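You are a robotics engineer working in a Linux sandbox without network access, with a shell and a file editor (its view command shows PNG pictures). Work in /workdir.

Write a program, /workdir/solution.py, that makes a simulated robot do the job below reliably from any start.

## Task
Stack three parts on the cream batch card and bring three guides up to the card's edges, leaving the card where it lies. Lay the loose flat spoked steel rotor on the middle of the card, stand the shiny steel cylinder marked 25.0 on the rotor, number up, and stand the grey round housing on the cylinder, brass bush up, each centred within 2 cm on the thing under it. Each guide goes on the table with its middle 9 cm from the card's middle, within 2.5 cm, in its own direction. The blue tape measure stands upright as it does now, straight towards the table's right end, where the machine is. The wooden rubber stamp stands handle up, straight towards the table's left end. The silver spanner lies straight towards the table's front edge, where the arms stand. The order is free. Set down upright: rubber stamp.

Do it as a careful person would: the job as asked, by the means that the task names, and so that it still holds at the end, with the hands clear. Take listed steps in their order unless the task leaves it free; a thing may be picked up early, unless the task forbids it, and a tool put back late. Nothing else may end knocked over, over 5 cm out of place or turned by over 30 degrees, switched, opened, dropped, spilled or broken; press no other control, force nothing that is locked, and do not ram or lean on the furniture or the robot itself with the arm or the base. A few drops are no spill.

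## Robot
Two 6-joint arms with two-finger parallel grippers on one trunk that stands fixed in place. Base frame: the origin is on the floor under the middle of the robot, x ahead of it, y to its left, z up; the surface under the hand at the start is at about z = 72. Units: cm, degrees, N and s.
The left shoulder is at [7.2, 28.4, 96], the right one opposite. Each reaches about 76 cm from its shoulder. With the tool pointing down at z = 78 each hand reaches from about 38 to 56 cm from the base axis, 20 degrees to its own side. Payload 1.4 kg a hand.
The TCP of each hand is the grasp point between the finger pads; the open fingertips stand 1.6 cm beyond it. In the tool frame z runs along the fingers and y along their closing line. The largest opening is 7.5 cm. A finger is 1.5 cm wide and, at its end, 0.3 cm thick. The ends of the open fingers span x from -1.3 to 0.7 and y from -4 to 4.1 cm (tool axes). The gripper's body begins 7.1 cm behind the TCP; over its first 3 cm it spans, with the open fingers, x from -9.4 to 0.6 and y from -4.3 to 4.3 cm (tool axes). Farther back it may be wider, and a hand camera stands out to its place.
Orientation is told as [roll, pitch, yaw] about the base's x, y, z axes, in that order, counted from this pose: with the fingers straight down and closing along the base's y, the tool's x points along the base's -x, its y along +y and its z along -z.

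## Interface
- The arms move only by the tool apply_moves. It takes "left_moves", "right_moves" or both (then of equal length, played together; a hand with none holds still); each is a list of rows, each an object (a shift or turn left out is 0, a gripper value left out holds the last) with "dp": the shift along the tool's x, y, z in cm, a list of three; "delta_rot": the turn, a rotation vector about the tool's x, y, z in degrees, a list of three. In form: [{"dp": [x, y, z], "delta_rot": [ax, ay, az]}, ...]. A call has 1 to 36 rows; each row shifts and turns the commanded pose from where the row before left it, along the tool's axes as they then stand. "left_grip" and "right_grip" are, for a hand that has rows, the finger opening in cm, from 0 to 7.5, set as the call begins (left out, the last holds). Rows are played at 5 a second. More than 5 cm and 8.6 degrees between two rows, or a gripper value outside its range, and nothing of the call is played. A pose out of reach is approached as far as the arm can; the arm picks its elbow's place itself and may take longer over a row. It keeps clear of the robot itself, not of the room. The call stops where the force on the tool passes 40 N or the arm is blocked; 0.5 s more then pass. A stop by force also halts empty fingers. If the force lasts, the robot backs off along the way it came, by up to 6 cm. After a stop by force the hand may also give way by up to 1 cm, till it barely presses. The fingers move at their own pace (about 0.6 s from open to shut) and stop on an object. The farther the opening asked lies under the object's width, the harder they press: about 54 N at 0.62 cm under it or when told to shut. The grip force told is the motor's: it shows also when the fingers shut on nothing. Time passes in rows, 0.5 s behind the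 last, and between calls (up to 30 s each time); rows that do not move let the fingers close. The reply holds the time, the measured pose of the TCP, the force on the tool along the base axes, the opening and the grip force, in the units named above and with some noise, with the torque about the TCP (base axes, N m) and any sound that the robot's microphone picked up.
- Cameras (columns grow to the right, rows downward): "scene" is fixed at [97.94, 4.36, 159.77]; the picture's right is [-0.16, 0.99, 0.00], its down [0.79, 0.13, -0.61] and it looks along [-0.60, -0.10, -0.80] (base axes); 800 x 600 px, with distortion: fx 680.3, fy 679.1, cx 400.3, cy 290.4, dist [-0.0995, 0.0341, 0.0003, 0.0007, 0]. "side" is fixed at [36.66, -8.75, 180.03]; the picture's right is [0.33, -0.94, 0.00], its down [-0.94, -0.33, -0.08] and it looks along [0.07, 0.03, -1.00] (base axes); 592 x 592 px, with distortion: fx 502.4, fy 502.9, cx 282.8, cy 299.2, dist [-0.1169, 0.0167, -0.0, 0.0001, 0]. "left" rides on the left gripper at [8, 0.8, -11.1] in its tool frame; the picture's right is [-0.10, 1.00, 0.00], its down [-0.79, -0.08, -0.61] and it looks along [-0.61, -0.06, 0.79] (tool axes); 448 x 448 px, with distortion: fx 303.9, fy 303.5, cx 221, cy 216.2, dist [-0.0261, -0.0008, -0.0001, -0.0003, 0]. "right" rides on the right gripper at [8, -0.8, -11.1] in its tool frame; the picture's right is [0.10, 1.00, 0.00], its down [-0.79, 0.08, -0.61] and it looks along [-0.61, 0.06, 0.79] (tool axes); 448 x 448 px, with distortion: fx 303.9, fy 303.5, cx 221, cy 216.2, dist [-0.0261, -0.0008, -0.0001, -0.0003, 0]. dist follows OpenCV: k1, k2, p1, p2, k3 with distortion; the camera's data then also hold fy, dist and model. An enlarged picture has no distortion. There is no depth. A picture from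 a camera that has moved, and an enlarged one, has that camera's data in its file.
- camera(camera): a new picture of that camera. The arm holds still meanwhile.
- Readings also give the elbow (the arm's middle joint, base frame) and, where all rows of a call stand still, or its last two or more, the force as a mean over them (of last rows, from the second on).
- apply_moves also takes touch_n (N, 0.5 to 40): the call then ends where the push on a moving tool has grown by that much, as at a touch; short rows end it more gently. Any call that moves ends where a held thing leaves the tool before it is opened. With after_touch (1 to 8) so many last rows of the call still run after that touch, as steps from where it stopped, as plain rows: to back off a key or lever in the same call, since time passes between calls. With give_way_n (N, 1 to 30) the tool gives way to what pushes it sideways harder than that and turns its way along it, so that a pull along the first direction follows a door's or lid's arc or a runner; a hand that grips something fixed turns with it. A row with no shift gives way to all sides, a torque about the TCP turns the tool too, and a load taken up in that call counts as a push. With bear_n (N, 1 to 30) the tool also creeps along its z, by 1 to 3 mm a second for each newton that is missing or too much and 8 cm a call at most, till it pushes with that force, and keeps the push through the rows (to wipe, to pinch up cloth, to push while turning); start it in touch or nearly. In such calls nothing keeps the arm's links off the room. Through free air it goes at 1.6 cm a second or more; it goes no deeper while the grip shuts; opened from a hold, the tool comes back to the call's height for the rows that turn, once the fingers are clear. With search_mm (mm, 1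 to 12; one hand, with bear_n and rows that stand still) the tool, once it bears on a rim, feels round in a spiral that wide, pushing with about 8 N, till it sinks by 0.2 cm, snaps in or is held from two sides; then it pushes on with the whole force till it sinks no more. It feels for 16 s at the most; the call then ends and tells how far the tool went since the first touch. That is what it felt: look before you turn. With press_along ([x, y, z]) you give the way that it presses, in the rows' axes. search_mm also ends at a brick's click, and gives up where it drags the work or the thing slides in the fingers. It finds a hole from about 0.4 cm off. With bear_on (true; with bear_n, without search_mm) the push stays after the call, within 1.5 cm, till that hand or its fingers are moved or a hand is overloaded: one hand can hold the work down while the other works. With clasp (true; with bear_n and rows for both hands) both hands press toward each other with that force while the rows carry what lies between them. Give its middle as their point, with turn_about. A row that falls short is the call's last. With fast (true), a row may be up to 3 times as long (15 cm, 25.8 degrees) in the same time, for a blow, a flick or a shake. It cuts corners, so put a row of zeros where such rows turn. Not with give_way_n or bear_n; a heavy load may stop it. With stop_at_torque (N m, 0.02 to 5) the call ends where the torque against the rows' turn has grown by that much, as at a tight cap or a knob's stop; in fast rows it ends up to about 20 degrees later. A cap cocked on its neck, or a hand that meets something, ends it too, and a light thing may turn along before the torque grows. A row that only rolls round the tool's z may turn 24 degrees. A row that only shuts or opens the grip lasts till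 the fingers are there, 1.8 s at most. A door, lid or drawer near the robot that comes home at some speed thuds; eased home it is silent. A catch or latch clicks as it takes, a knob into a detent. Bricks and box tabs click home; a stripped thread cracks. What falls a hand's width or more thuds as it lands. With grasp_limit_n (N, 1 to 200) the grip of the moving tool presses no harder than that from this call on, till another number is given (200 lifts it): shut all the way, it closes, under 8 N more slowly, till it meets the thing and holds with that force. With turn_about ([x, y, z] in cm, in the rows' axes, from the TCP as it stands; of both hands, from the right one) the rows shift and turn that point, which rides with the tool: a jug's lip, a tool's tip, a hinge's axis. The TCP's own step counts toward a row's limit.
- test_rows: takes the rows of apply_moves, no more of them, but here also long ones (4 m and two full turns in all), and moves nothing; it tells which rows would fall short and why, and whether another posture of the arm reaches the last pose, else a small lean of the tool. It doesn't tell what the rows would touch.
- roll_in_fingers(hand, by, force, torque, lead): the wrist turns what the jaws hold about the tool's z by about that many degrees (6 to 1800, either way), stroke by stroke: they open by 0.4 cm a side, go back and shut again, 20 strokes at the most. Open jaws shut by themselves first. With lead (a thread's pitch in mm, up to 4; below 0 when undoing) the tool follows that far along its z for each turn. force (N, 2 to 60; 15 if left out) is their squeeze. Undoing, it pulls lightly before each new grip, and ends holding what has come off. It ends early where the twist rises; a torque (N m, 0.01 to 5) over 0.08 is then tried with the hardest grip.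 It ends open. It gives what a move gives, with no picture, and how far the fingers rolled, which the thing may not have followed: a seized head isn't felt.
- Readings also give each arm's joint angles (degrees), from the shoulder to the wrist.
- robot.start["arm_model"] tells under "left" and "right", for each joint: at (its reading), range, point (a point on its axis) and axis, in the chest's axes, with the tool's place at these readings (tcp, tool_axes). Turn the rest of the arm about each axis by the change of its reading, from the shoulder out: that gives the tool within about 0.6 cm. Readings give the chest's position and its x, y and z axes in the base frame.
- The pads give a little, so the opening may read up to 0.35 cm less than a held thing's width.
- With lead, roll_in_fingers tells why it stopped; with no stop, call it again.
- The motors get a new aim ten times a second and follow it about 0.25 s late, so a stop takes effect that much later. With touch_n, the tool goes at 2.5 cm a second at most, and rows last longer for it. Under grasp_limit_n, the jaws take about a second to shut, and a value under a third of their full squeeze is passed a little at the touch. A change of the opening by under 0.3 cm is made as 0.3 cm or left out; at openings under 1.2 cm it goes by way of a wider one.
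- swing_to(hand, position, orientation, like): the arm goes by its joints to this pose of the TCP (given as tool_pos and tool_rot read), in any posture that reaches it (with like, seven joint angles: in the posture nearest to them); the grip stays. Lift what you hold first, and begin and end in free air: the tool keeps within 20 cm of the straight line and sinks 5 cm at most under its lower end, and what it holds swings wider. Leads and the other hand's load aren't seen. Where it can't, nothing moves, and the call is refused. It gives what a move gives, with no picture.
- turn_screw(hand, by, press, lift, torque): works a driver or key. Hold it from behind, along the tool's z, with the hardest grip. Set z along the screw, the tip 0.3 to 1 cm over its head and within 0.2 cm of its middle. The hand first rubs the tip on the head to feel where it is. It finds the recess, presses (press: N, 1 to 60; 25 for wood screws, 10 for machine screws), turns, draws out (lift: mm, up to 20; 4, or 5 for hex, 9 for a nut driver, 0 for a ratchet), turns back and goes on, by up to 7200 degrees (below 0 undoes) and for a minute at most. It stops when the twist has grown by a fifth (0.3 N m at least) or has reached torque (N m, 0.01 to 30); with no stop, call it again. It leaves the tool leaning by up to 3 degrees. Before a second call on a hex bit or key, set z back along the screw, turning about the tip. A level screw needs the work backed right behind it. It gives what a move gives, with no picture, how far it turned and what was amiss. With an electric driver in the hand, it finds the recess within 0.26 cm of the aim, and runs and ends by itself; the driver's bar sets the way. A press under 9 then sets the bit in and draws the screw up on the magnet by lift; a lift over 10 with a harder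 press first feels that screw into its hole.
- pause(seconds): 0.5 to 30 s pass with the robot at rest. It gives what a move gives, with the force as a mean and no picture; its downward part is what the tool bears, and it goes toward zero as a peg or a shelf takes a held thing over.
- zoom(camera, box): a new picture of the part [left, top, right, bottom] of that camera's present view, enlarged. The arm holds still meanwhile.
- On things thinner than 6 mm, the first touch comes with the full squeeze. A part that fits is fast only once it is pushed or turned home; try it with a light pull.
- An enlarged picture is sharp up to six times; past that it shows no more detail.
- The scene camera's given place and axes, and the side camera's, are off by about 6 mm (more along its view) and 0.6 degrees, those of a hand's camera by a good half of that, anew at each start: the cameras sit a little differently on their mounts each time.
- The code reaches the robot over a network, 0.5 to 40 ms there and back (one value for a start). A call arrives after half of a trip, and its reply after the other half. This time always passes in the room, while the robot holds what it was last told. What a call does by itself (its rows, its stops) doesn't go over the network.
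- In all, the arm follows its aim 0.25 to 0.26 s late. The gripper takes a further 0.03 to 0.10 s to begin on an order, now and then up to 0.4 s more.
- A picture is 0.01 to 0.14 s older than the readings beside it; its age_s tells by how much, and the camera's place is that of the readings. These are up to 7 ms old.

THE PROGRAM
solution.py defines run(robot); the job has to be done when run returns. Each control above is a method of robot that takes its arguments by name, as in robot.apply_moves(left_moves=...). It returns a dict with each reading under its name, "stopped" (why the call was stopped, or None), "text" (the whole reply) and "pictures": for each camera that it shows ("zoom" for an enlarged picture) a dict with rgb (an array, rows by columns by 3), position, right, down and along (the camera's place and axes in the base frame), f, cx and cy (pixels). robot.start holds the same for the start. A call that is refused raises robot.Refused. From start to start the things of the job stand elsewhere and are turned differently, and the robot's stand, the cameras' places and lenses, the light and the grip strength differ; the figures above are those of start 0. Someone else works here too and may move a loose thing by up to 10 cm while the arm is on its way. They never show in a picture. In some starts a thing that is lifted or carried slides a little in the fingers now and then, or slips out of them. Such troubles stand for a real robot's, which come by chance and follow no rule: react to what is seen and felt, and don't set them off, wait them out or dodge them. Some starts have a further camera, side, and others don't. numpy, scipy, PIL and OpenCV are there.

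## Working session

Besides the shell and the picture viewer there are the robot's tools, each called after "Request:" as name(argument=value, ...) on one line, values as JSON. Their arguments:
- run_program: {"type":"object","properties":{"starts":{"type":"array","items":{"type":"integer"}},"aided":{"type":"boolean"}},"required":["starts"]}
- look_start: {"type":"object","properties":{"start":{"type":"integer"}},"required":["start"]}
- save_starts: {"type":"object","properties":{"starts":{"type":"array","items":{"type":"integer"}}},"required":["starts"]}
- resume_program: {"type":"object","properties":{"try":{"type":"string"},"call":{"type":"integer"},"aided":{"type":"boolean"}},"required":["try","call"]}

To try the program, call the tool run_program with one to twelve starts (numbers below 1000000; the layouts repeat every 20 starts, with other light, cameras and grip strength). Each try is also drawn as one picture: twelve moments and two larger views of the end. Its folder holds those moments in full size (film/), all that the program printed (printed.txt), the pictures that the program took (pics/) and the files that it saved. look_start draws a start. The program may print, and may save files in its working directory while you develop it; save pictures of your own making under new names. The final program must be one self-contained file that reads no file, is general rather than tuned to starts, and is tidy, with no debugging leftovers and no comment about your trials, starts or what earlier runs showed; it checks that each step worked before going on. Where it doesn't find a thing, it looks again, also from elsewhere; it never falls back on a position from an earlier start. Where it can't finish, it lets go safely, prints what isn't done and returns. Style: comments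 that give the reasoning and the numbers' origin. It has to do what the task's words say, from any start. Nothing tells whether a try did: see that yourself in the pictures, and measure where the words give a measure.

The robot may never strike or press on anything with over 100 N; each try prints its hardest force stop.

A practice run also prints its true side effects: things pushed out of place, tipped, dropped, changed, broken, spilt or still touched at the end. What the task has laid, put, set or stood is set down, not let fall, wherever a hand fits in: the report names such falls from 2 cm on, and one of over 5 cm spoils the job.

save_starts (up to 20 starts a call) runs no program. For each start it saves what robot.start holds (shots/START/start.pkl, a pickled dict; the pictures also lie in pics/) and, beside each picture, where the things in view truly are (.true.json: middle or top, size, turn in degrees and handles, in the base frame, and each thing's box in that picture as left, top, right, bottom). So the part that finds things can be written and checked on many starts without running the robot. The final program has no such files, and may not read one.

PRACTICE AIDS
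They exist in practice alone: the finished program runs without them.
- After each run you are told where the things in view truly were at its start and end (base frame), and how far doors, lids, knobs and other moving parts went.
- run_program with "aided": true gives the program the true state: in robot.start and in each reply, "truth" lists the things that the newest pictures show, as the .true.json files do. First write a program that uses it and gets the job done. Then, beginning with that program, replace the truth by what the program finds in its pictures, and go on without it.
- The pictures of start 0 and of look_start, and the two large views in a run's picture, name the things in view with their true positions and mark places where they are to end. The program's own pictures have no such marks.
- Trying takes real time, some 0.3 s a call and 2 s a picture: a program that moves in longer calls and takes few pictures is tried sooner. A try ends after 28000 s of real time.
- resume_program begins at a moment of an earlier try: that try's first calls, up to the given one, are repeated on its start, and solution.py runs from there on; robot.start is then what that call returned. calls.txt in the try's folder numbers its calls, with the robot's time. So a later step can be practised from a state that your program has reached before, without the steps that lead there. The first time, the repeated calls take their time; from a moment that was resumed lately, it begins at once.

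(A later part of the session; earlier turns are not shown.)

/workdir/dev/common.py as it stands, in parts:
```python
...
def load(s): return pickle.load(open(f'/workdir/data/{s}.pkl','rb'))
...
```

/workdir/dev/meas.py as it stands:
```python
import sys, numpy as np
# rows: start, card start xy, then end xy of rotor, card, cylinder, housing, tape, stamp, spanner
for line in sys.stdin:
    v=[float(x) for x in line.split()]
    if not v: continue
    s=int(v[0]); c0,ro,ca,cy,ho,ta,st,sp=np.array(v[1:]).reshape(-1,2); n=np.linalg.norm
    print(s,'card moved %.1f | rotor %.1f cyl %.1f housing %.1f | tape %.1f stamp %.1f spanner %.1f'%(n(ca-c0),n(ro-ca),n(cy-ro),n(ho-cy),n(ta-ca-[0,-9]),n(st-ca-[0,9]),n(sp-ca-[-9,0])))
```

View /workdir/runs/018_start105/film.png

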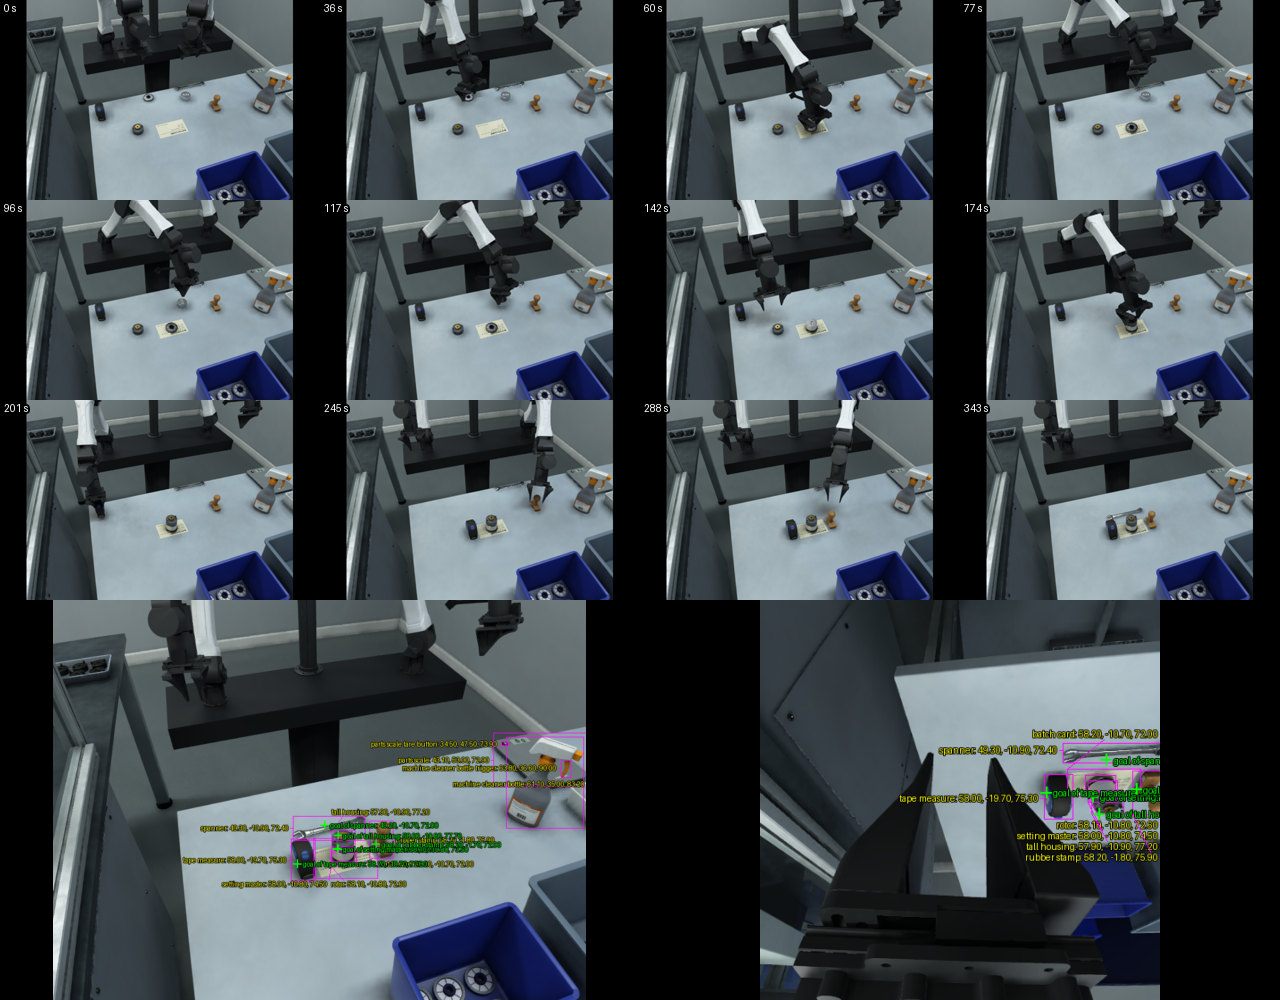

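Request:
run_program(starts=[110,111,112,113,114,115,116,117,118,119])

```text
start 110: the program ran to its end; ended at 286 s after 187 calls; force stops 0; side effects: none; picture: runs/019_start110/film.png
truly, at the start (base frame, cm): rotor middle [47.5, -35.9, 72.6], turned 18.0 degrees; batch card middle [57.3, -25.1, 72.0], turned -90.0 degrees; setting master middle [54.0, -10.6, 73.2], turned 56.0 degrees; tall housing middle [60.0, -40.5, 73.5], turned -90.0 degrees; tape measure middle [35.2, -39.4, 75.3], turned 0.0 degrees; stores table top [52.0, -5.0, 72.0], turned -90.0 degrees; rubber stamp middle [38.3, 5.5, 75.9], turned 0.0 degrees; spanner middle [45.6, -8.2, 72.4], turned -90.0 degrees; parts scale tare button middle [39.4, 32.0, 73.9], slid to -0.0 (shut 0.0, open 0.2); machine cleaner bottle middle [66.0, 19.4, 83.2], turned -150.0 degrees; machine cleaner bottle trigger middle [68.7, 20.9, 90.0], turned to -0.0 degrees (shut 0.0, open 20.0)
truly, at the end (base frame, cm): rotor middle [57.2, -25.2, 72.6], turned 29.0 degrees; batch card middle [57.4, -25.1, 72.0], turned -90.0 degrees; setting master middle [57.3, -25.2, 74.5], turned 40.0 degrees; tall housing middle [57.3, -25.2, 77.2], turned -76.0 degrees; tape measure middle [57.4, -34.0, 75.3], turned 0.0 degrees; stores table top [52.0, -5.0, 72.0], turned -90.0 degrees; rubber stamp middle [58.2, -16.3, 75.9], turned -5.0 degrees; spanner middle [49.2, -25.4, 72.4], turned -89.0 degrees; parts scale tare button middle [39.4, 32.0, 73.9], slid to -0.0 (shut 0.0, open 0.2); parts scale middle [48.0, 37.5, 72.9], turned -90.0 degrees; brass bush middle [57.3, -25.2, 78.0], turned -76.0 degrees
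truly, parts that move: parts scale tare button slides from 0 (shut) to 2 (open) mm: -0 at the start, -0 to -0 on the way, -0 at the end; machine cleaner bottle trigger turns from 0 (shut) to 20 (open) degrees: -0 at the start, -0 to -0 on the way, -0 at the end
All six things are in place.

start 111: the program ran to its end; ended at 376 s after 248 calls; force stops 0; side effects: none; picture: runs/019_start111/film.png
truly, at the start (base frame, cm): rotor middle [42.2, -23.4, 72.6], turned -15.0 degrees; batch card middle [51.9, -7.2, 72.0], turned -90.0 degrees; setting master middle [29.4, 8.2, 73.2], turned -142.0 degrees; tall housing middle [50.0, -35.6, 73.5], turned -90.0 degrees; tape measure middle [27.2, -41.9, 75.3], turned 0.0 degrees; stores table top [42.0, -5.0, 72.0], turned -90.0 degrees; rubber stamp middle [27.1, 16.9, 75.9], turned 0.0 degrees; spanner middle [24.6, -18.8, 72.4], turned -90.0 degrees; brass bush middle [50.0, -35.6, 74.3], turned -90.0 degrees; machine cleaner bottle middle [56.0, 24.4, 83.2], turned -150.0 degrees; machine cleaner bottle trigger middle [58.7, 25.9, 90.0], turned to -0.0 degrees (shut 0.0, open 20.0); parts scale tare button middle [29.4, 36.9, 73.9], slid to -0.0 (shut 0.0, open 0.2)
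truly, at the end (base frame, cm): rotor middle [51.7, -7.3, 72.6], turned 4.0 degrees; batch card middle [51.9, -7.2, 72.0], turned -90.0 degrees; setting master middle [51.7, -7.1, 74.5], turned 155.0 degrees; tall housing middle [51.4, -7.1, 77.2], turned -55.0 degrees; tape measure middle [51.6, -16.0, 75.3], turned 3.0 degrees; stores table top [42.0, -5.0, 72.0], turned -90.0 degrees; rubber stamp middle [51.9, 1.5, 75.9], turned -5.0 degrees; spanner middle [43.3, -6.9, 72.4], turned -90.0 degrees; parts scale tare button middle [29.4, 36.9, 73.9], slid to -0.0 (shut 0.0, open 0.2); parts scale middle [38.0, 42.4, 72.9], turned -90.0 degrees; machine cleaner bottle trigger middle [58.7, 25.9, 90.0], turned to -0.0 degrees (shut 0.0, open 20.0); machine cleaner bottle middle [56.0, 24.4, 83.2], turned -150.0 degrees; brass bush middle [51.4, -7.1, 78.0], turned -55.0 degrees
truly, parts that move: machine cleaner bottle trigger turns from 0 (shut) to 20 (open) degrees: -0 at the start, -0 to -0 on the way, -0 at the end; parts scale tare button slides from 0 (shut) to 2 (open) mm: -0 at the start, -0 to -0 on the way, -0 at the end
All six things are in place.

start 112: the program ran to its end; ended at 314 s after 213 calls; force stops 0; side effects: none; picture: runs/019_start112/film.png
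truly, at the start (base frame, cm): rotor middle [48.7, -18.2, 72.6], turned 144.0 degrees; batch card middle [55.1, -4.6, 72.0], turned -90.0 degrees; setting master middle [43.8, -9.5, 73.2], turned -32.0 degrees; tall housing middle [55.0, -35.8, 73.5], turned -90.0 degrees; tape measure middle [42.8, -36.5, 75.3], turned 0.0 degrees; stores table top [47.0, 0.0, 72.0], turned -90.0 degrees; rubber stamp middle [52.3, 14.0, 75.9], turned 0.0 degrees; spanner middle [36.1, -12.1, 72.4], turned -90.0 degrees; brass bush middle [55.0, -35.8, 74.3], turned -90.0 degrees; parts scale tare button middle [34.4, 36.7, 73.9], slid to -0.0 (shut 0.0, open 0.2); machine cleaner bottle middle [61.0, 24.2, 83.2], turned -150.0 degrees; machine cleaner bottle trigger middle [63.7, 25.7, 90.0], turned to -0.0 degrees (shut 0.0, open 20.0)
truly, at the end (base frame, cm): rotor middle [54.8, -4.7, 72.6], turned 149.0 degrees; batch card middle [55.1, -4.6, 72.0], turned -90.0 degrees; setting master middle [55.0, -4.5, 74.5], turned -47.0 degrees; tall housing middle [54.9, -4.6, 77.2], turned -34.0 degrees; tape measure middle [55.1, -13.7, 75.3], turned 1.0 degrees; stores table top [47.0, 0.0, 72.0], turned -90.0 degrees; rubber stamp middle [55.1, 4.1, 75.9], turned 0.0 degrees; spanner middle [46.3, -4.9, 72.4], turned -89.0 degrees; parts scale tare button middle [34.4, 36.7, 73.9], slid to -0.0 (shut 0.0, open 0.2); parts scale middle [43.0, 42.2, 72.9], turned -90.0 degrees
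truly, parts that move: parts scale tare button slides from 0 (shut) to 2 (open) mm: -0 at the start, -0 to -0 on the way, -0 at the end; machine cleaner bottle trigger turns from 0 (shut) to 20 (open) degrees: -0 at the start, -0 to -0 on the way, -0 at the end
Setback: the cylinder is not where it was
All six things are in place.

start 113: the program ran to its end; ended at 401 s after 245 calls; force stops 0; side effects: none; picture: runs/019_start113/film.png
truly, at the start (base frame, cm): rotor middle [46.5, -29.5, 72.6], turned 110.0 degrees; batch card middle [61.0, -11.0, 72.0], turned -90.0 degrees; setting master middle [46.0, -8.0, 73.2], turned 0.0 degrees; tall housing middle [55.0, -42.5, 73.5], turned -90.0 degrees; tape measure middle [31.2, -32.6, 75.3], turned 0.0 degrees; stores table top [47.0, -5.0, 72.0], turned -90.0 degrees; rubber stamp middle [30.1, 12.1, 75.9], turned 0.0 degrees; spanner middle [34.0, -20.3, 72.4], turned -90.0 degrees; parts scale tare button middle [34.4, 30.0, 73.9], slid to -0.0 (shut 0.0, open 0.2); machine cleaner bottle middle [61.0, 17.5, 83.2], turned -150.0 degrees; machine cleaner bottle trigger middle [63.7, 19.0, 90.0], turned to -0.0 degrees (shut 0.0, open 20.0); brass bush middle [55.0, -42.5, 74.3], turned -90.0 degrees; parts scale middle [43.0, 35.5, 72.9], turned -90.0 degrees
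truly, at the end (base frame, cm): rotor middle [60.5, -11.2, 72.6], turned 143.0 degrees; batch card middle [61.1, -11.0, 72.0], turned -90.0 degrees; setting master middle [60.8, -11.2, 74.5], turned -13.0 degrees; tall housing middle [60.9, -11.2, 77.2], turned -57.0 degrees; tape measure middle [61.0, -20.1, 75.3], turned 0.0 degrees; stores table top [47.0, -5.0, 72.0], turned -90.0 degrees; rubber stamp middle [60.8, -2.4, 75.9], turned -6.0 degrees; spanner middle [52.3, -11.1, 72.4], turned -90.0 degrees; parts scale tare button middle [34.4, 30.0, 73.9], slid to -0.0 (shut 0.0, open 0.2); parts scale middle [43.0, 35.5, 72.9], turned -90.0 degrees
truly, parts that move: parts scale tare button slides from 0 (shut) to 2 (open) mm: -0 at the start, -0 to -0 on the way, -0 at the end; machine cleaner bottle trigger turns from 0 (shut) to 20 (open) degrees: -0 at the start, -0 to -0 on the way, -0 at the end
All six things are in place.

start 114: the program ran to its end; ended at 336 s after 221 calls; force stops 0; side effects: none; picture: runs/019_start114/film.png
truly, at the start (base frame, cm): rotor middle [52.8, -21.4, 72.6], turned 143.0 degrees; batch card middle [63.6, -20.5, 72.0], turned -90.0 degrees; setting master middle [45.0, 5.2, 73.2], turned -93.0 degrees; tall housing middle [60.0, -34.3, 73.5], turned -90.0 degrees; tape measure middle [48.7, -39.5, 75.3], turned 0.0 degrees; stores table top [52.0, -5.0, 72.0], turned -90.0 degrees; rubber stamp middle [56.3, 3.8, 75.9], turned 0.0 degrees; spanner middle [33.4, -17.4, 72.4], turned -90.0 degrees; brass bush middle [60.0, -34.3, 74.3], turned -90.0 degrees; parts scale tare button middle [39.4, 38.2, 73.9], slid to -0.0 (shut 0.0, open 0.2)
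truly, at the end (base frame, cm): rotor middle [63.5, -20.6, 72.6], turned 145.0 degrees; batch card middle [63.7, -20.5, 72.0], turned -90.0 degrees; setting master middle [63.8, -20.5, 74.5], turned -129.0 degrees; tall housing middle [63.7, -20.6, 77.2], turned -72.0 degrees; tape measure middle [63.6, -29.5, 75.3], turned 0.0 degrees; stores table top [52.0, -5.0, 72.0], turned -90.0 degrees; rubber stamp middle [63.6, -11.7, 75.9], turned -11.0 degrees; spanner middle [54.9, -20.6, 72.4], turned -89.0 degrees; parts scale tare button middle [39.4, 38.2, 73.9], slid to -0.0 (shut 0.0, open 0.2); parts scale middle [48.0, 43.7, 72.9], turned -90.0 degrees
truly, parts that move: parts scale tare button slides from 0 (shut) to 2 (open) mm: -0 at the start, -0 to -0 on the way, -0 at the end; machine cleaner bottle trigger turns from 0 (shut) to 20 (open) degrees: -0 at the start, -0 to -0 on the way, -0 at the end
Setback: the spanner has slipped out of the fingers
All six things are in place.

start 115: the program ran to its end; ended at 331 s after 220 calls; force stops 0; side effects: none; picture: runs/019_start115/film.png
truly, at the start (base frame, cm): rotor middle [34.6, -18.6, 72.6], turned 74.0 degrees; batch card middle [56.7, -16.0, 72.0], turned -90.0 degrees; setting master middle [37.3, 7.6, 73.2], turned 49.0 degrees; tall housing middle [50.0, -30.1, 73.5], turned -90.0 degrees; tape measure middle [39.5, -25.8, 75.3], turned 0.0 degrees; stores table top [42.0, 0.0, 72.0], turned -90.0 degrees; rubber stamp middle [33.4, 18.2, 75.9], turned 0.0 degrees; spanner middle [40.9, -10.8, 72.4], turned -90.0 degrees; brass bush middle [50.0, -30.1, 74.3], turned -90.0 degrees; machine cleaner bottle middle [56.0, 29.9, 83.2], turned -150.0 degrees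; machine cleaner bottle trigger middle [58.7, 31.4, 90.0], turned to -0.0 degrees (shut 0.0, open 20.0); parts scale tare button middle [29.4, 42.4, 73.9], slid to -0.0 (shut 0.0, open 0.2); parts scale middle [38.0, 47.9, 72.9], turned -90.0 degrees
truly, at the end (base frame, cm): rotor middle [56.6, -16.1, 72.6], turned 128.0 degrees; batch card middle [56.7, -16.0, 72.0], turned -90.0 degrees; setting master middle [56.9, -16.0, 74.5], turned 26.0 degrees; tall housing middle [56.9, -16.2, 77.2], turned -74.0 degrees; tape measure middle [56.6, -25.0, 75.3], turned 0.0 degrees; stores table top [42.0, 0.0, 72.0], turned -90.0 degrees; rubber stamp middle [56.4, -7.6, 75.9], turned 0.0 degrees; spanner middle [48.2, -16.0, 72.4], turned -90.0 degrees; parts scale tare button middle [29.4, 42.4, 73.9], slid to -0.0 (shut 0.0, open 0.2); parts scale middle [38.0, 47.9, 72.9], turned -90.0 degrees; machine cleaner bottle trigger middle [58.7, 31.4, 90.0], turned to -0.0 degrees (shut 0.0, open 20.0); machine cleaner bottle middle [56.0, 29.9, 83.2], turned -150.0 degrees; brass bush middle [56.9, -16.2, 78.0], turned -74.0 degrees
truly, parts that move: machine cleaner bottle trigger turns from 0 (shut) to 20 (open) degrees: -0 at the start, -0 to -0 on the way, -0 at the end; parts scale tare button slides from 0 (shut) to 2 (open) mm: -0 at the start, -0 to -0 on the way, -0 at the end
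Setback: the spanner has slipped out of the fingers
All six things are in place.

start 116: the program ran to its end; ended at 315 s after 194 calls; force stops 0; side effects: none; picture: runs/019_start116/film.png
truly, at the start (base frame, cm): rotor middle [38.2, -27.7, 72.6], turned 82.0 degrees; batch card middle [57.2, -15.2, 72.0], turned -90.0 degrees; setting master middle [29.1, -1.5, 73.2], turned -24.0 degrees; tall housing middle [50.0, -46.6, 73.5], turned -90.0 degrees; tape measure middle [42.0, -36.3, 75.3], turned 0.0 degrees; stores table top [42.0, -5.0, 72.0], turned -90.0 degrees; rubber stamp middle [44.9, -9.7, 75.9], turned 0.0 degrees; spanner middle [28.6, -31.5, 72.4], turned -90.0 degrees; parts scale tare button middle [29.4, 25.9, 73.9], slid to -0.0 (shut 0.0, open 0.2); machine cleaner bottle middle [56.0, 13.4, 83.2], turned -150.0 degrees; machine cleaner bottle trigger middle [58.7, 15.0, 90.0], turned to -0.0 degrees (shut 0.0, open 20.0); brass bush middle [50.0, -46.6, 74.3], turned -90.0 degrees; parts scale middle [38.0, 31.4, 72.9], turned -90.0 degrees
truly, at the end (base frame, cm): rotor middle [57.3, -15.1, 72.6], turned 136.0 degrees; batch card middle [57.2, -15.1, 72.0], turned -90.0 degrees; setting master middle [57.5, -15.1, 74.5], turned -76.0 degrees; tall housing middle [57.4, -15.1, 77.2], turned -51.0 degrees; tape measure middle [57.3, -24.0, 75.3], turned 0.0 degrees; stores table top [42.0, -5.0, 72.0], turned -90.0 degrees; rubber stamp middle [57.0, -6.3, 75.9], turned 1.0 degrees; spanner middle [48.2, -15.1, 72.4], turned 91.0 degrees; parts scale tare button middle [29.4, 25.9, 73.9], slid to -0.0 (shut 0.0, open 0.2); parts scale middle [38.0, 31.4, 72.9], turned -90.0 degrees; brass bush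 middle [57.4, -15.1, 78.0], turned -51.0 degrees
truly, parts that move: parts scale tare button slides from 0 (shut) to 2 (open) mm: -0 at the start, -0 to -0 on the way, -0 at the end; machine cleaner bottle trigger turns from 0 (shut) to 20 (open) degrees: -0 at the start, -0 to -0 on the way, -0 at the end
All six things are in place.

start 117: the program ran to its end; ended at 297 s after 189 calls; force stops 0; side effects: none; picture: runs/019_start117/film.png
truly, at the start (base frame, cm): rotor middle [36.7, -22.4, 72.6], turned 138.0 degrees; batch card middle [46.7, -18.7, 72.0], turned -90.0 degrees; setting master middle [40.4, 9.9, 73.2], turned -121.0 degrees; tall housing middle [55.0, -33.6, 73.5], turned -90.0 degrees; tape measure middle [38.8, -34.3, 75.3], turned 0.0 degrees; stores table top [47.0, 0.0, 72.0], turned -90.0 degrees; rubber stamp middle [54.9, 15.1, 75.9], turned 0.0 degrees; spanner middle [28.3, -4.0, 72.4], turned -90.0 degrees; brass bush middle [55.0, -33.6, 74.3], turned -90.0 degrees; parts scale tare button middle [34.4, 38.9, 73.9], slid to -0.0 (shut 0.0, open 0.2); machine cleaner bottle middle [61.0, 26.3, 83.2], turned -150.0 degrees; machine cleaner bottle trigger middle [63.7, 27.8, 90.0], turned to -0.0 degrees (shut 0.0, open 20.0)
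truly, at the end (base frame, cm): rotor middle [46.2, -18.8, 72.6], turned 138.0 degrees; batch card middle [46.7, -18.7, 72.0], turned -90.0 degrees; setting master middle [46.2, -18.7, 74.5], turned -151.0 degrees; tall housing middle [45.8, -18.8, 77.2], turned -66.0 degrees; tape measure middle [46.4, -27.6, 75.3], turned 3.0 degrees; stores table top [47.0, 0.0, 72.0], turned -90.0 degrees; rubber stamp middle [46.8, -9.7, 75.9], turned -1.0 degrees; spanner middle [38.1, -18.7, 72.4], turned -89.0 degrees; parts scale tare button middle [34.4, 38.9, 73.9], slid to -0.0 (shut 0.0, open 0.2); parts scale middle [43.0, 44.4, 72.9], turned -90.0 degrees; brass bush middle [45.8, -18.8, 78.0], turned -66.0 degrees; machine cleaner bottle trigger middle [63.7, 27.8, 90.0], turned to -0.0 degrees (shut 0.0, open 20.0)
truly, parts that move: parts scale tare button slides from 0 (shut) to 2 (open) mm: -0 at the start, -0 to -0 on the way, -0 at the end; machine cleaner bottle trigger turns from 0 (shut) to 20 (open) degrees: -0 at the start, -0 to -0 on the way, -0 at the end
All six things are in place.

start 118: the program ran to its end; ended at 334 s after 220 calls; force stops 0; side effects: none; picture: runs/019_start118/film.png
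truly, at the start (base frame, cm): rotor middle [46.3, -19.2, 72.6], turned -17.0 degrees; batch card middle [64.1, -4.4, 72.0], turned -90.0 degrees; setting master middle [51.1, -3.0, 73.2], turned 63.0 degrees; tall housing middle [60.0, -35.9, 73.5], turned -90.0 degrees; tape measure middle [51.0, -28.3, 75.3], turned 0.0 degrees; stores table top [52.0, 0.0, 72.0], turned -90.0 degrees; rubber stamp middle [54.3, 8.7, 75.9], turned 0.0 degrees; spanner middle [36.1, -0.9, 72.4], turned -90.0 degrees; brass bush middle [60.0, -35.9, 74.3], turned -90.0 degrees; parts scale tare button middle [39.4, 36.6, 73.9], slid to -0.0 (shut 0.0, open 0.2)
truly, at the end (base frame, cm): rotor middle [64.0, -4.5, 72.6], turned 54.0 degrees; batch card middle [64.2, -4.4, 72.0], turned -90.0 degrees; setting master middle [64.3, -4.4, 74.5], turned 43.0 degrees; tall housing middle [64.1, -4.5, 77.2], turned -60.0 degrees; tape measure middle [64.4, -13.2, 75.3], turned 3.0 degrees; stores table top [52.0, 0.0, 72.0], turned -90.0 degrees; rubber stamp middle [64.3, 4.6, 75.9], turned -1.0 degrees; spanner middle [55.6, -4.4, 72.4], turned -90.0 degrees; parts scale tare button middle [39.4, 36.6, 73.9], slid to -0.0 (shut 0.0, open 0.2); parts scale middle [48.0, 42.1, 72.9], turned -90.0 degrees
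truly, parts that move: parts scale tare button slides from 0 (shut) to 2 (open) mm: -0 at the start, -0 to -0 on the way, -0 at the end; machine cleaner bottle trigger turns from 0 (shut) to 20 (open) degrees: -0 at the start, -0 to -0 on the way, -0 at the end
Setback: the rotor is not where it was
All six things are in place.

start 119: the program ran to its end; ended at 330 s after 229 calls; force stops 0; side effects: none; picture: runs/019_start119/film.png
truly, at the start (base frame, cm): rotor middle [39.8, -39.5, 72.6], turned -104.0 degrees; batch card middle [47.9, -24.2, 72.0], turned -90.0 degrees; setting master middle [39.0, 7.2, 73.2], turned -131.0 degrees; tall housing middle [50.0, -45.8, 73.5], turned -90.0 degrees; tape measure middle [39.0, -31.6, 75.3], turned 0.0 degrees; stores table top [42.0, -5.0, 72.0], turned -90.0 degrees; rubber stamp middle [29.3, 5.5, 75.9], turned 0.0 degrees; spanner middle [26.9, -18.5, 72.4], turned -90.0 degrees; machine cleaner bottle middle [56.0, 14.1, 83.2], turned -150.0 degrees; parts scale tare button middle [29.4, 26.7, 73.9], slid to -0.0 (shut 0.0, open 0.2); machine cleaner bottle trigger middle [58.7, 15.7, 90.0], turned to -0.0 degrees (shut 0.0, open 20.0); brass bush middle [50.0, -45.8, 74.3], turned -90.0 degrees; parts scale middle [38.0, 32.2, 72.9], turned -90.0 degrees
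truly, at the end (base frame, cm): rotor middle [47.9, -24.1, 72.6], turned -44.0 degrees; batch card middle [47.9, -24.2, 72.0], turned -90.0 degrees; setting master middle [48.0, -24.1, 74.5], turned -166.0 degrees; tall housing middle [48.1, -24.0, 77.2], turned -59.0 degrees; tape measure middle [47.8, -33.0, 75.3], turned 0.0 degrees; stores table top [42.0, -5.0, 72.0], turned -90.0 degrees; rubber stamp middle [48.1, -15.0, 75.9], turned -2.0 degrees; spanner middle [39.1, -24.0, 72.4], turned -89.0 degrees; parts scale tare button middle [29.4, 26.7, 73.9], slid to -0.0 (shut 0.0, open 0.2); parts scale middle [38.0, 32.2, 72.9], turned -90.0 degrees; brass bush middle [48.1, -24.0, 78.0], turned -59.0 degrees
truly, parts that move: parts scale tare button slides from 0 (shut) to 2 (open) mm: -0 at the start, -0 to -0 on the way, -0 at the end; machine cleaner bottle trigger turns from 0 (shut) to 20 (open) degrees: -0 at the start, -0 to -0 on the way, -0 at the end
Setback: the cylinder has slipped out of the fingers
All six things are in place.
```

```bash
cd /workdir; python3 - <<'E'
from PIL import Image, ImageDraw
import glob
rows=[]
for s in (103,106):
    fs=sorted(glob.glob(f'runs/018_start{s}/film/*.png'))[1:7]
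    ims=[]
    for f in fs:
        im=Image.open(f).convert('RGB'); w,h=im.size
        im=im.crop((int(.2*w),int(.25*h),int(.85*w),int(.85*h))).resize((420,290)); ImageDraw.Draw(im).text((4,4),f'{s} '+f.split('/')[-1],fill='yellow'); ims.append(im)
    rows+= [ims[:3],ims[3:]]
o=Image.new('RGB',(1260,290*4))
for j,r in enumerate(rows):
    for i,im in enumerate(r): o.paste(im,(420*i,290*j))
o.save('dev/chk_103_106.png')
E
```

```text
(no output)
```

View /workdir/dev/chk_103_106.png

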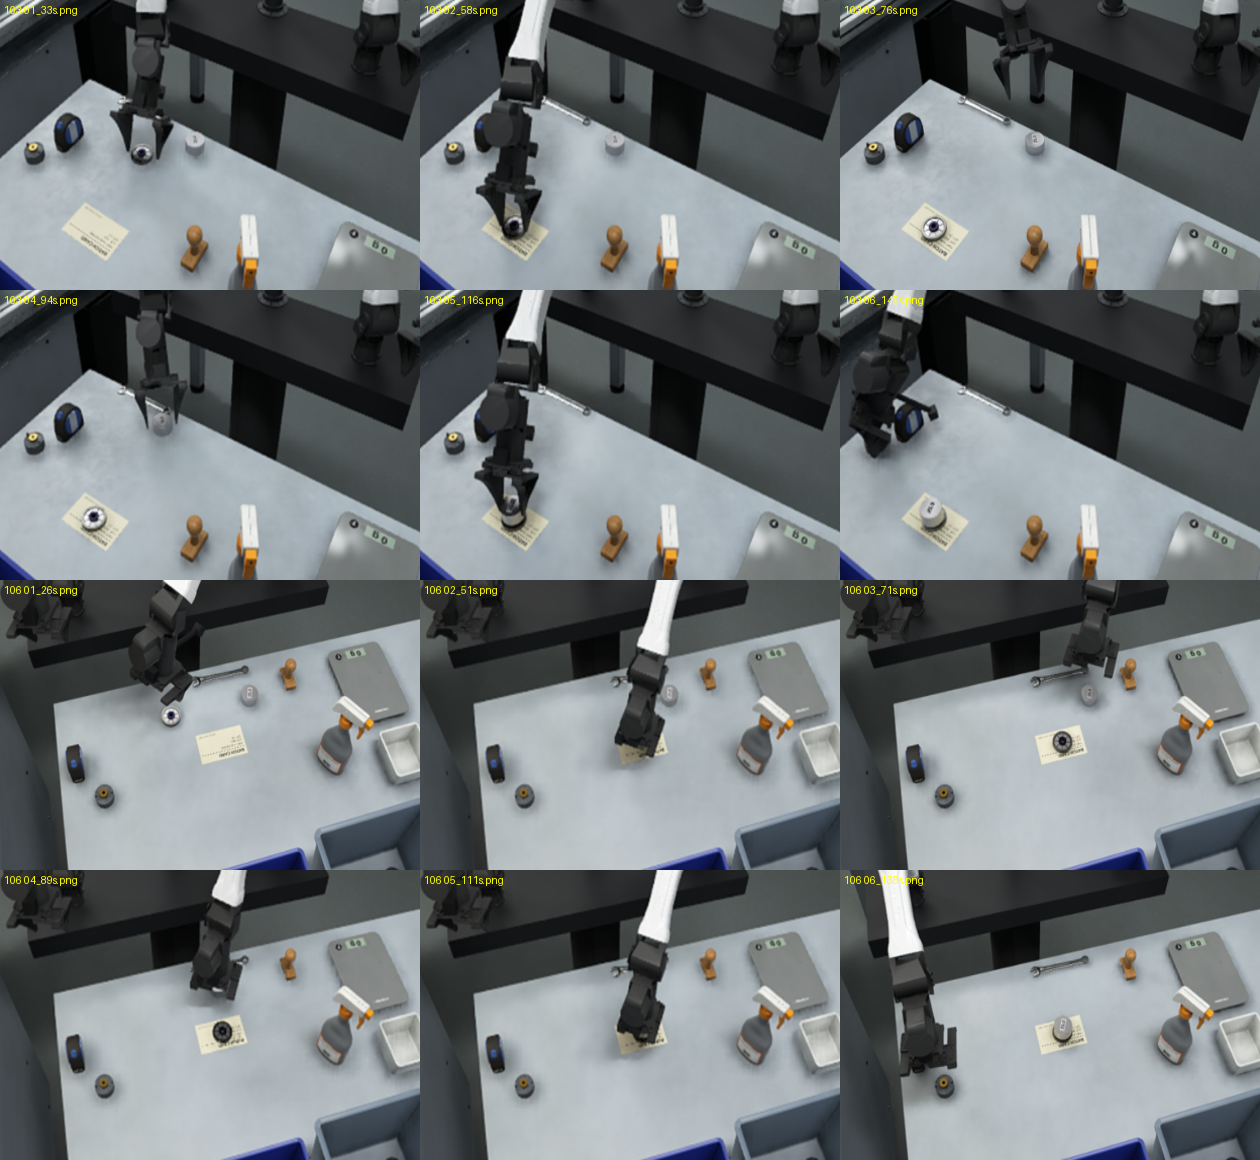

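```bash
cd /workdir; python3 dev/meas.py <<'E'
110 57.3 -25.1 57.2 -25.2 57.4 -25.1 57.3 -25.2 57.3 -25.2 57.4 -34.0 58.2 -16.3 49.2 -25.4
111 51.9 -7.2 51.7 -7.3 51.9 -7.2 51.7 -7.1 51.4 -7.1 51.6 -16.0 51.9 1.5 43.3 -6.9
112 55.1 -4.6 54.8 -4.7 55.1 -4.6 55.0 -4.5 54.9 -4.6 55.1 -13.7 55.1 4.1 46.3 -4.9
113 61.0 -11.0 60.5 -11.2 61.1 -11.0 60.8 -11.2 60.9 -11.2 61.0 -20.1 60.8 -2.4 52.3 -11.1
114 63.6 -20.5 63.5 -20.6 63.7 -20.5 63.8 -20.5 63.7 -20.6 63.6 -29.5 63.6 -11.7 54.9 -20.6
115 56.7 -16.0 56.6 -16.1 56.7 -16.0 56.9 -16.0 56.9 -16.2 56.6 -25.0 56.4 -7.6 48.2 -16.0
116 57.2 -15.2 57.3 -15.1 57.2 -15.1 57.5 -15.1 57.4 -15.1 57.3 -24.0 57.0 -6.3 48.2 -15.1
117 46.7 -18.7 46.2 -18.8 46.7 -18.7 46.2 -18.7 45.8 -18.8 46.4 -27.6 46.8 -9.7 38.1 -18.7
118 64.1 -4.4 64.0 -4.5 64.2 -4.4 64.3 -4.4 64.1 -4.5 64.4 -13.2 64.3 4.6 55.6 -4.4
119 47.9 -24.2 47.9 -24.1 47.9 -24.2 48.0 -24.1 48.1 -24.0 47.8 -33.0 48.1 -15.0 39.1 -24.0
E
ls runs/019_start112/pics | head -30 | tr '\n' ' '; echo; ls runs/019_start112/pics | wc -l; for s in 018_start105 018_start107 019_start119 018_start106 019_start112 019_start118; do echo $s $(ls runs/$s/film | tr '\n' ' '); done; cat runs/019_start112/pics/$(ls runs/019_start112/pics | grep json | sed -n 8p) | head -c 600
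```

```text
110 card moved 0.1 | rotor 0.2 cyl 0.1 housing 0.0 | tape 0.1 stamp 0.8 spanner 0.9
111 card moved 0.0 | rotor 0.2 cyl 0.2 housing 0.3 | tape 0.4 stamp 0.3 spanner 0.5
112 card moved 0.0 | rotor 0.3 cyl 0.3 housing 0.1 | tape 0.1 stamp 0.3 spanner 0.4
113 card moved 0.1 | rotor 0.6 cyl 0.3 housing 0.1 | tape 0.1 stamp 0.5 spanner 0.2
114 card moved 0.1 | rotor 0.2 cyl 0.3 housing 0.1 | tape 0.1 stamp 0.2 spanner 0.2
115 card moved 0.0 | rotor 0.1 cyl 0.3 housing 0.2 | tape 0.1 stamp 0.7 spanner 0.5
116 card moved 0.1 | rotor 0.1 cyl 0.2 housing 0.1 | tape 0.1 stamp 0.3 spanner 0.0
117 card moved 0.0 | rotor 0.5 cyl 0.1 housing 0.4 | tape 0.3 stamp 0.1 spanner 0.4
118 card moved 0.1 | rotor 0.2 cyl 0.3 housing 0.2 | tape 0.3 stamp 0.1 spanner 0.4
119 card moved 0.0 | rotor 0.1 cyl 0.1 housing 0.1 | tape 0.2 stamp 0.3 spanner 0.3
000_left.json 000_left.png 000_right.json 000_right.png 000_scene.json 000_scene.png 000_side.json 000_side.png 004_zoom.json 004_zoom.png 005_zoom.json 005_zoom.png 006_zoom.json 006_zoom.png 007_zoom.json 007_zoom.png 008_zoom.json 008_zoom.png 009_zoom.json 009_zoom.png 010_scene.json 010_scene.png 012_zoom.json 012_zoom.png 013_right.json 013_right.png 014_scene.json 014_scene.png 016_right.json 016_right.png 
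208
018_start105 00_0s.png 01_36s.png 02_60s.png 03_77s.png 04_96s.png 05_117s.png 06_142s.png 07_174s.png 08_201s.png 09_245s.png 10_288s.png 11_343s.png
018_start107 00_0s.png 01_31s.png 02_48s.png 03_77s.png 04_95s.png 05_114s.png 06_137s.png 07_158s.png 08_185s.png 09_228s.png 10_277s.png 11_324s.png
019_start119 00_0s.png 01_30s.png 02_49s.png 03_78s.png 04_96s.png 05_115s.png 06_143s.png 07_163s.png 08_191s.png 09_230s.png 10_274s.png 11_330s.png
018_start106 00_0s.png 01_26s.png 02_51s.png 03_71s.png 04_89s.png 05_111s.png 06_138s.png 07_164s.png 08_194s.png 09_222s.png 10_266s.png 11_322s.png
019_start112 00_0s.png 01_35s.png 02_56s.png 03_75s.png 04_94s.png 05_116s.png 06_139s.png 07_165s.png 08_189s.png 09_221s.png 10_260s.png 11_314s.png
019_start118 00_0s.png 01_33s.png 02_54s.png 03_78s.png 04_96s.png 05_115s.png 06_137s.png 07_170s.png 08_194s.png 09_234s.png 10_272s.png 11_334s.png
{"position": [115.14, -4.03, 145.68], "right": [-0.0185, 0.9998, 0.0], "down": [0.6523, 0.0121, -0.7579], "along": [-0.7577, -0.014, -0.6524], "f": 1781.7, "cx": 402.3, "cy": -98.4, "age_s": 0.052}
```

```bash
cd /workdir; python3 - <<'E'
from PIL import Image, ImageDraw
import glob, json, numpy as np
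def crop(run,f,P,half,size,label):
    c=json.load(open(f'runs/{run}/pics/000_scene.json')); im=Image.open(f).convert('RGB')
    W=Image.open(f'runs/{run}/pics/000_scene.png').size[0]; k=im.size[0]/W
    d=np.array(P)-c['position']; z=d@c['along']; u=(c['cx']+c['f']*(d@c['right'])/z)*k; v=(c['cy']+c['f']*(d@c['down'])/z)*k; h=half*c['f']/z*k
    im=im.crop((int(u-h),int(v-h),int(u+h),int(v+h))).resize((size,size),Image.LANCZOS); ImageDraw.Draw(im).text((3,3),label,fill='red'); return im
S=200; o=Image.new('RGB',(S*6,S*4))
# slipped cylinders, once stacked
for j,(run,P) in enumerate([('018_start105',(58,-10.8,75)),('018_start107',(56.3,-27.7,75)),('019_start119',(48,-24.1,75))]):
    fs=sorted(glob.glob(f'runs/{run}/film/*.png'))
    for i,n in enumerate((6,7)): o.paste(crop(run,fs[n],P,6,S,run[-3:]+' '+fs[n].split('_')[-1]),(S*(2*j+i),0))
# things not where they were: the scene camera's plain pictures around the start place
for j,(run,P,lo) in enumerate([('018_start106',(33.9,14.5,73),0),('019_start112',(43.8,-9.5,73),0),('019_start118',(46.3,-19.2,73),0)]):
    fs=sorted(glob.glob(f'runs/{run}/pics/*_scene.png'))
    sel=fs[:6] if '118' in run else [fs[0]]+fs[3:8]
    for i,f in enumerate(sel): o.paste(crop(run,f,P,14,S,run[-3:]+' '+f.split('/')[-1]),(S*i,S*(j+1)))
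o.save('dev/chk_setbacks.png')
E
```

```text
(no output)
```

View /workdir/dev/chk_setbacks.png

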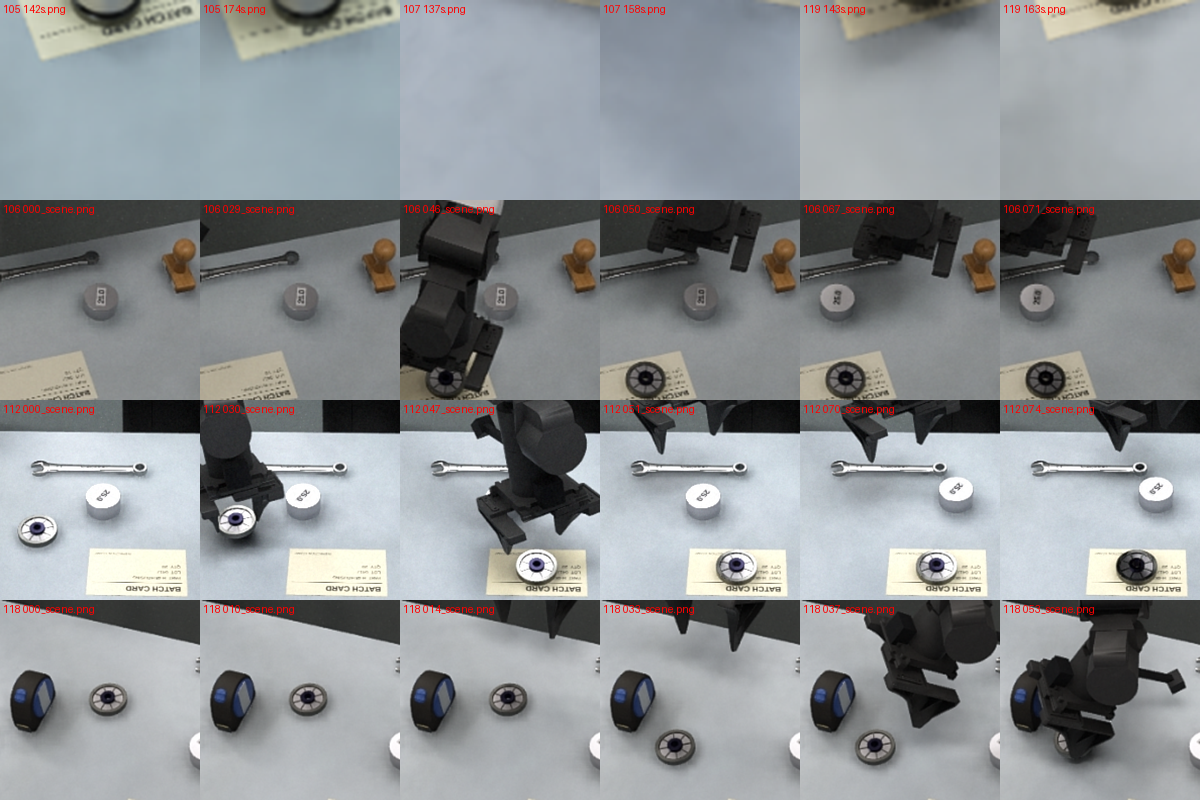

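```bash
cd /workdir; python3 - <<'E'
from PIL import Image, ImageDraw
import glob, json, numpy as np
def crop(f,P,half,size,label):
    c=json.load(open(f[:-3]+'json')); im=Image.open(f).convert('RGB')
    d=np.array(P)-c['position']; z=d@c['along']; u=(c['cx']+c['f']*(d@c['right'])/z); v=(c['cy']+c['f']*(d@c['down'])/z); h=half*c['f']/z
    im=im.crop((int(u-h),int(v-h),int(u+h),int(v+h))).resize((size,size),Image.LANCZOS); ImageDraw.Draw(im).text((3,3),label,fill='red'); return im
S=240; o=Image.new('RGB',(S*5,S*3))
for j,(run,P) in enumerate([('018_start105',(58,-10.8,75)),('018_start107',(56.3,-27.7,75)),('019_start119',(48,-24.1,75))]):
    t={int(l.split()[0]):float(l.split()[1]) for l in open(f'runs/{run}/calls.txt') if l.split() and l.split()[0].isdigit()}
    fs=[f for f in sorted(glob.glob(f'runs/{run}/pics/*_scene.png')) if t.get(int(f.split('/')[-1][:3]),0)>(145 if j!=1 else 140)]
    o.paste(crop(fs[0],P,7,S,run[-3:]+' '+fs[0].split('/')[-1]),(S*j,0))
cards={110:(57.4,-25.1),111:(51.9,-7.2),112:(55.1,-4.6),113:(61.1,-11),114:(63.7,-20.5),115:(56.7,-16),116:(57.2,-15.1),117:(46.7,-18.7),118:(64.2,-4.4),119:(47.9,-24.2)}
for i,(s,c) in enumerate(cards.items()):
    f=sorted(glob.glob(f'runs/019_start{s}/film/*.png'))[-1]; im=Image.open(f).convert('RGB'); W,H=im.size
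    cam=json.load(open(f'runs/019_start{s}/pics/000_scene.json')); w0,h0=Image.open(f'runs/019_start{s}/pics/000_scene.png').size
    d=np.array([*c,74])-cam['position']; z=d@cam['along']; k=W/w0
    u=(cam['cx']+cam['f']*(d@cam['right'])/z)*k; v=(cam['cy']+cam['f']*(d@cam['down'])/z)*k-25*k; h=22*cam['f']/z*k
    im=im.crop((int(u-h),int(v-h),int(u+h),int(v+h))).resize((S,S),Image.LANCZOS); ImageDraw.Draw(im).text((3,3),f'{s} end',fill='red'); o.paste(im,(S*(i%5),S*(1+i//5)))
o.save('dev/chk_ends.png')
E
cmp solution.py runs/019_start119/solution.py && echo same; grep -n -i -E "open\(|pickle|truth|DEV|import os" solution.py
```

```text
same
```

View /workdir/dev/chk_ends.png

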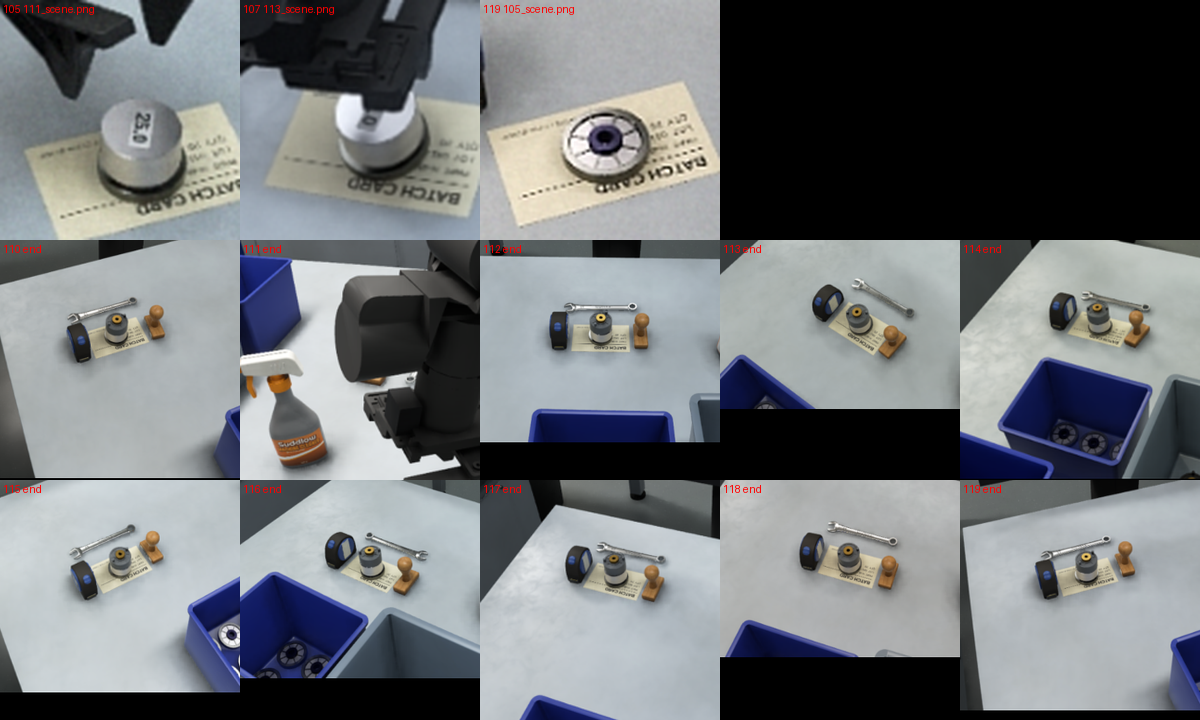

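```bash
cd /workdir; python3 - <<'E'
from PIL import Image, ImageDraw
import glob, json, numpy as np
S=240; o=Image.new('RGB',(S*5,S*2))
fs=[f for f in sorted(glob.glob('runs/019_start119/pics/*_scene.png')) if int(f.split('/')[-1][:3])>105][:5]
for i,f in enumerate(fs):
    c=json.load(open(f[:-3]+'json')); im=Image.open(f).convert('RGB')
    d=np.array((48,-24.1,75))-c['position']; z=d@c['along']; u=(c['cx']+c['f']*(d@c['right'])/z); v=(c['cy']+c['f']*(d@c['down'])/z); h=7*c['f']/z
    im=im.crop((int(u-h),int(v-h),int(u+h),int(v+h))).resize((S,S),Image.LANCZOS); ImageDraw.Draw(im).text((3,3),'119 '+f.split('/')[-1],fill='red'); o.paste(im,(S*i,0))
allp=sorted(glob.glob('runs/019_start111/pics/*.png'))
hand=[f for f in allp if 'left' in f.split('/')[-1] or 'right' in f.split('/')[-1]][-1:]
for i,f in enumerate(hand+allp[-4:]):
    im=Image.open(f).convert('RGB').resize((S,S),Image.LANCZOS); ImageDraw.Draw(im).text((3,3),'111 '+f.split('/')[-1],fill='red'); o.paste(im,(S*i,S))
o.save('dev/chk_rest.png')
E
```

```text
(no output)
```

View /workdir/dev/chk_rest.png

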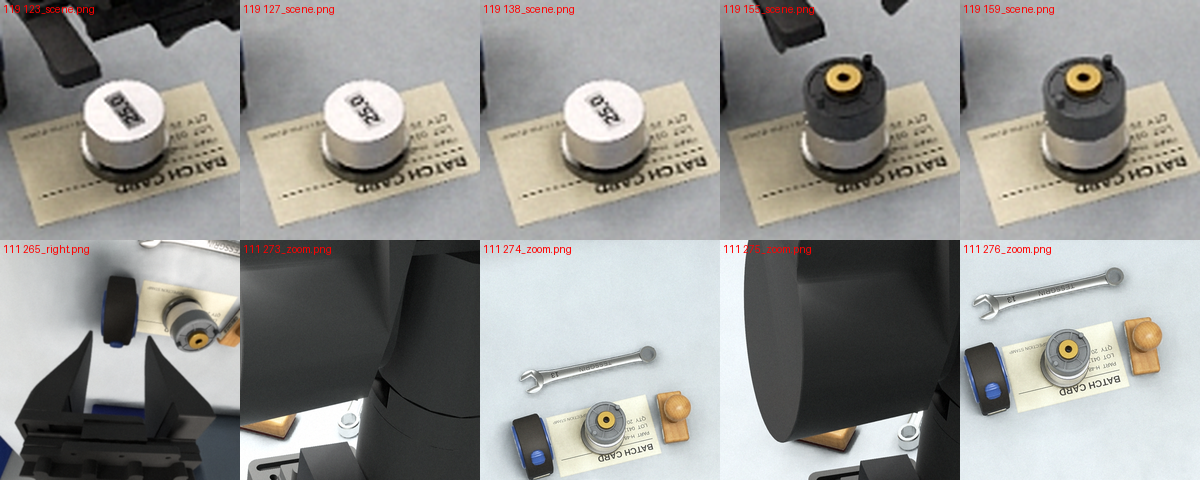

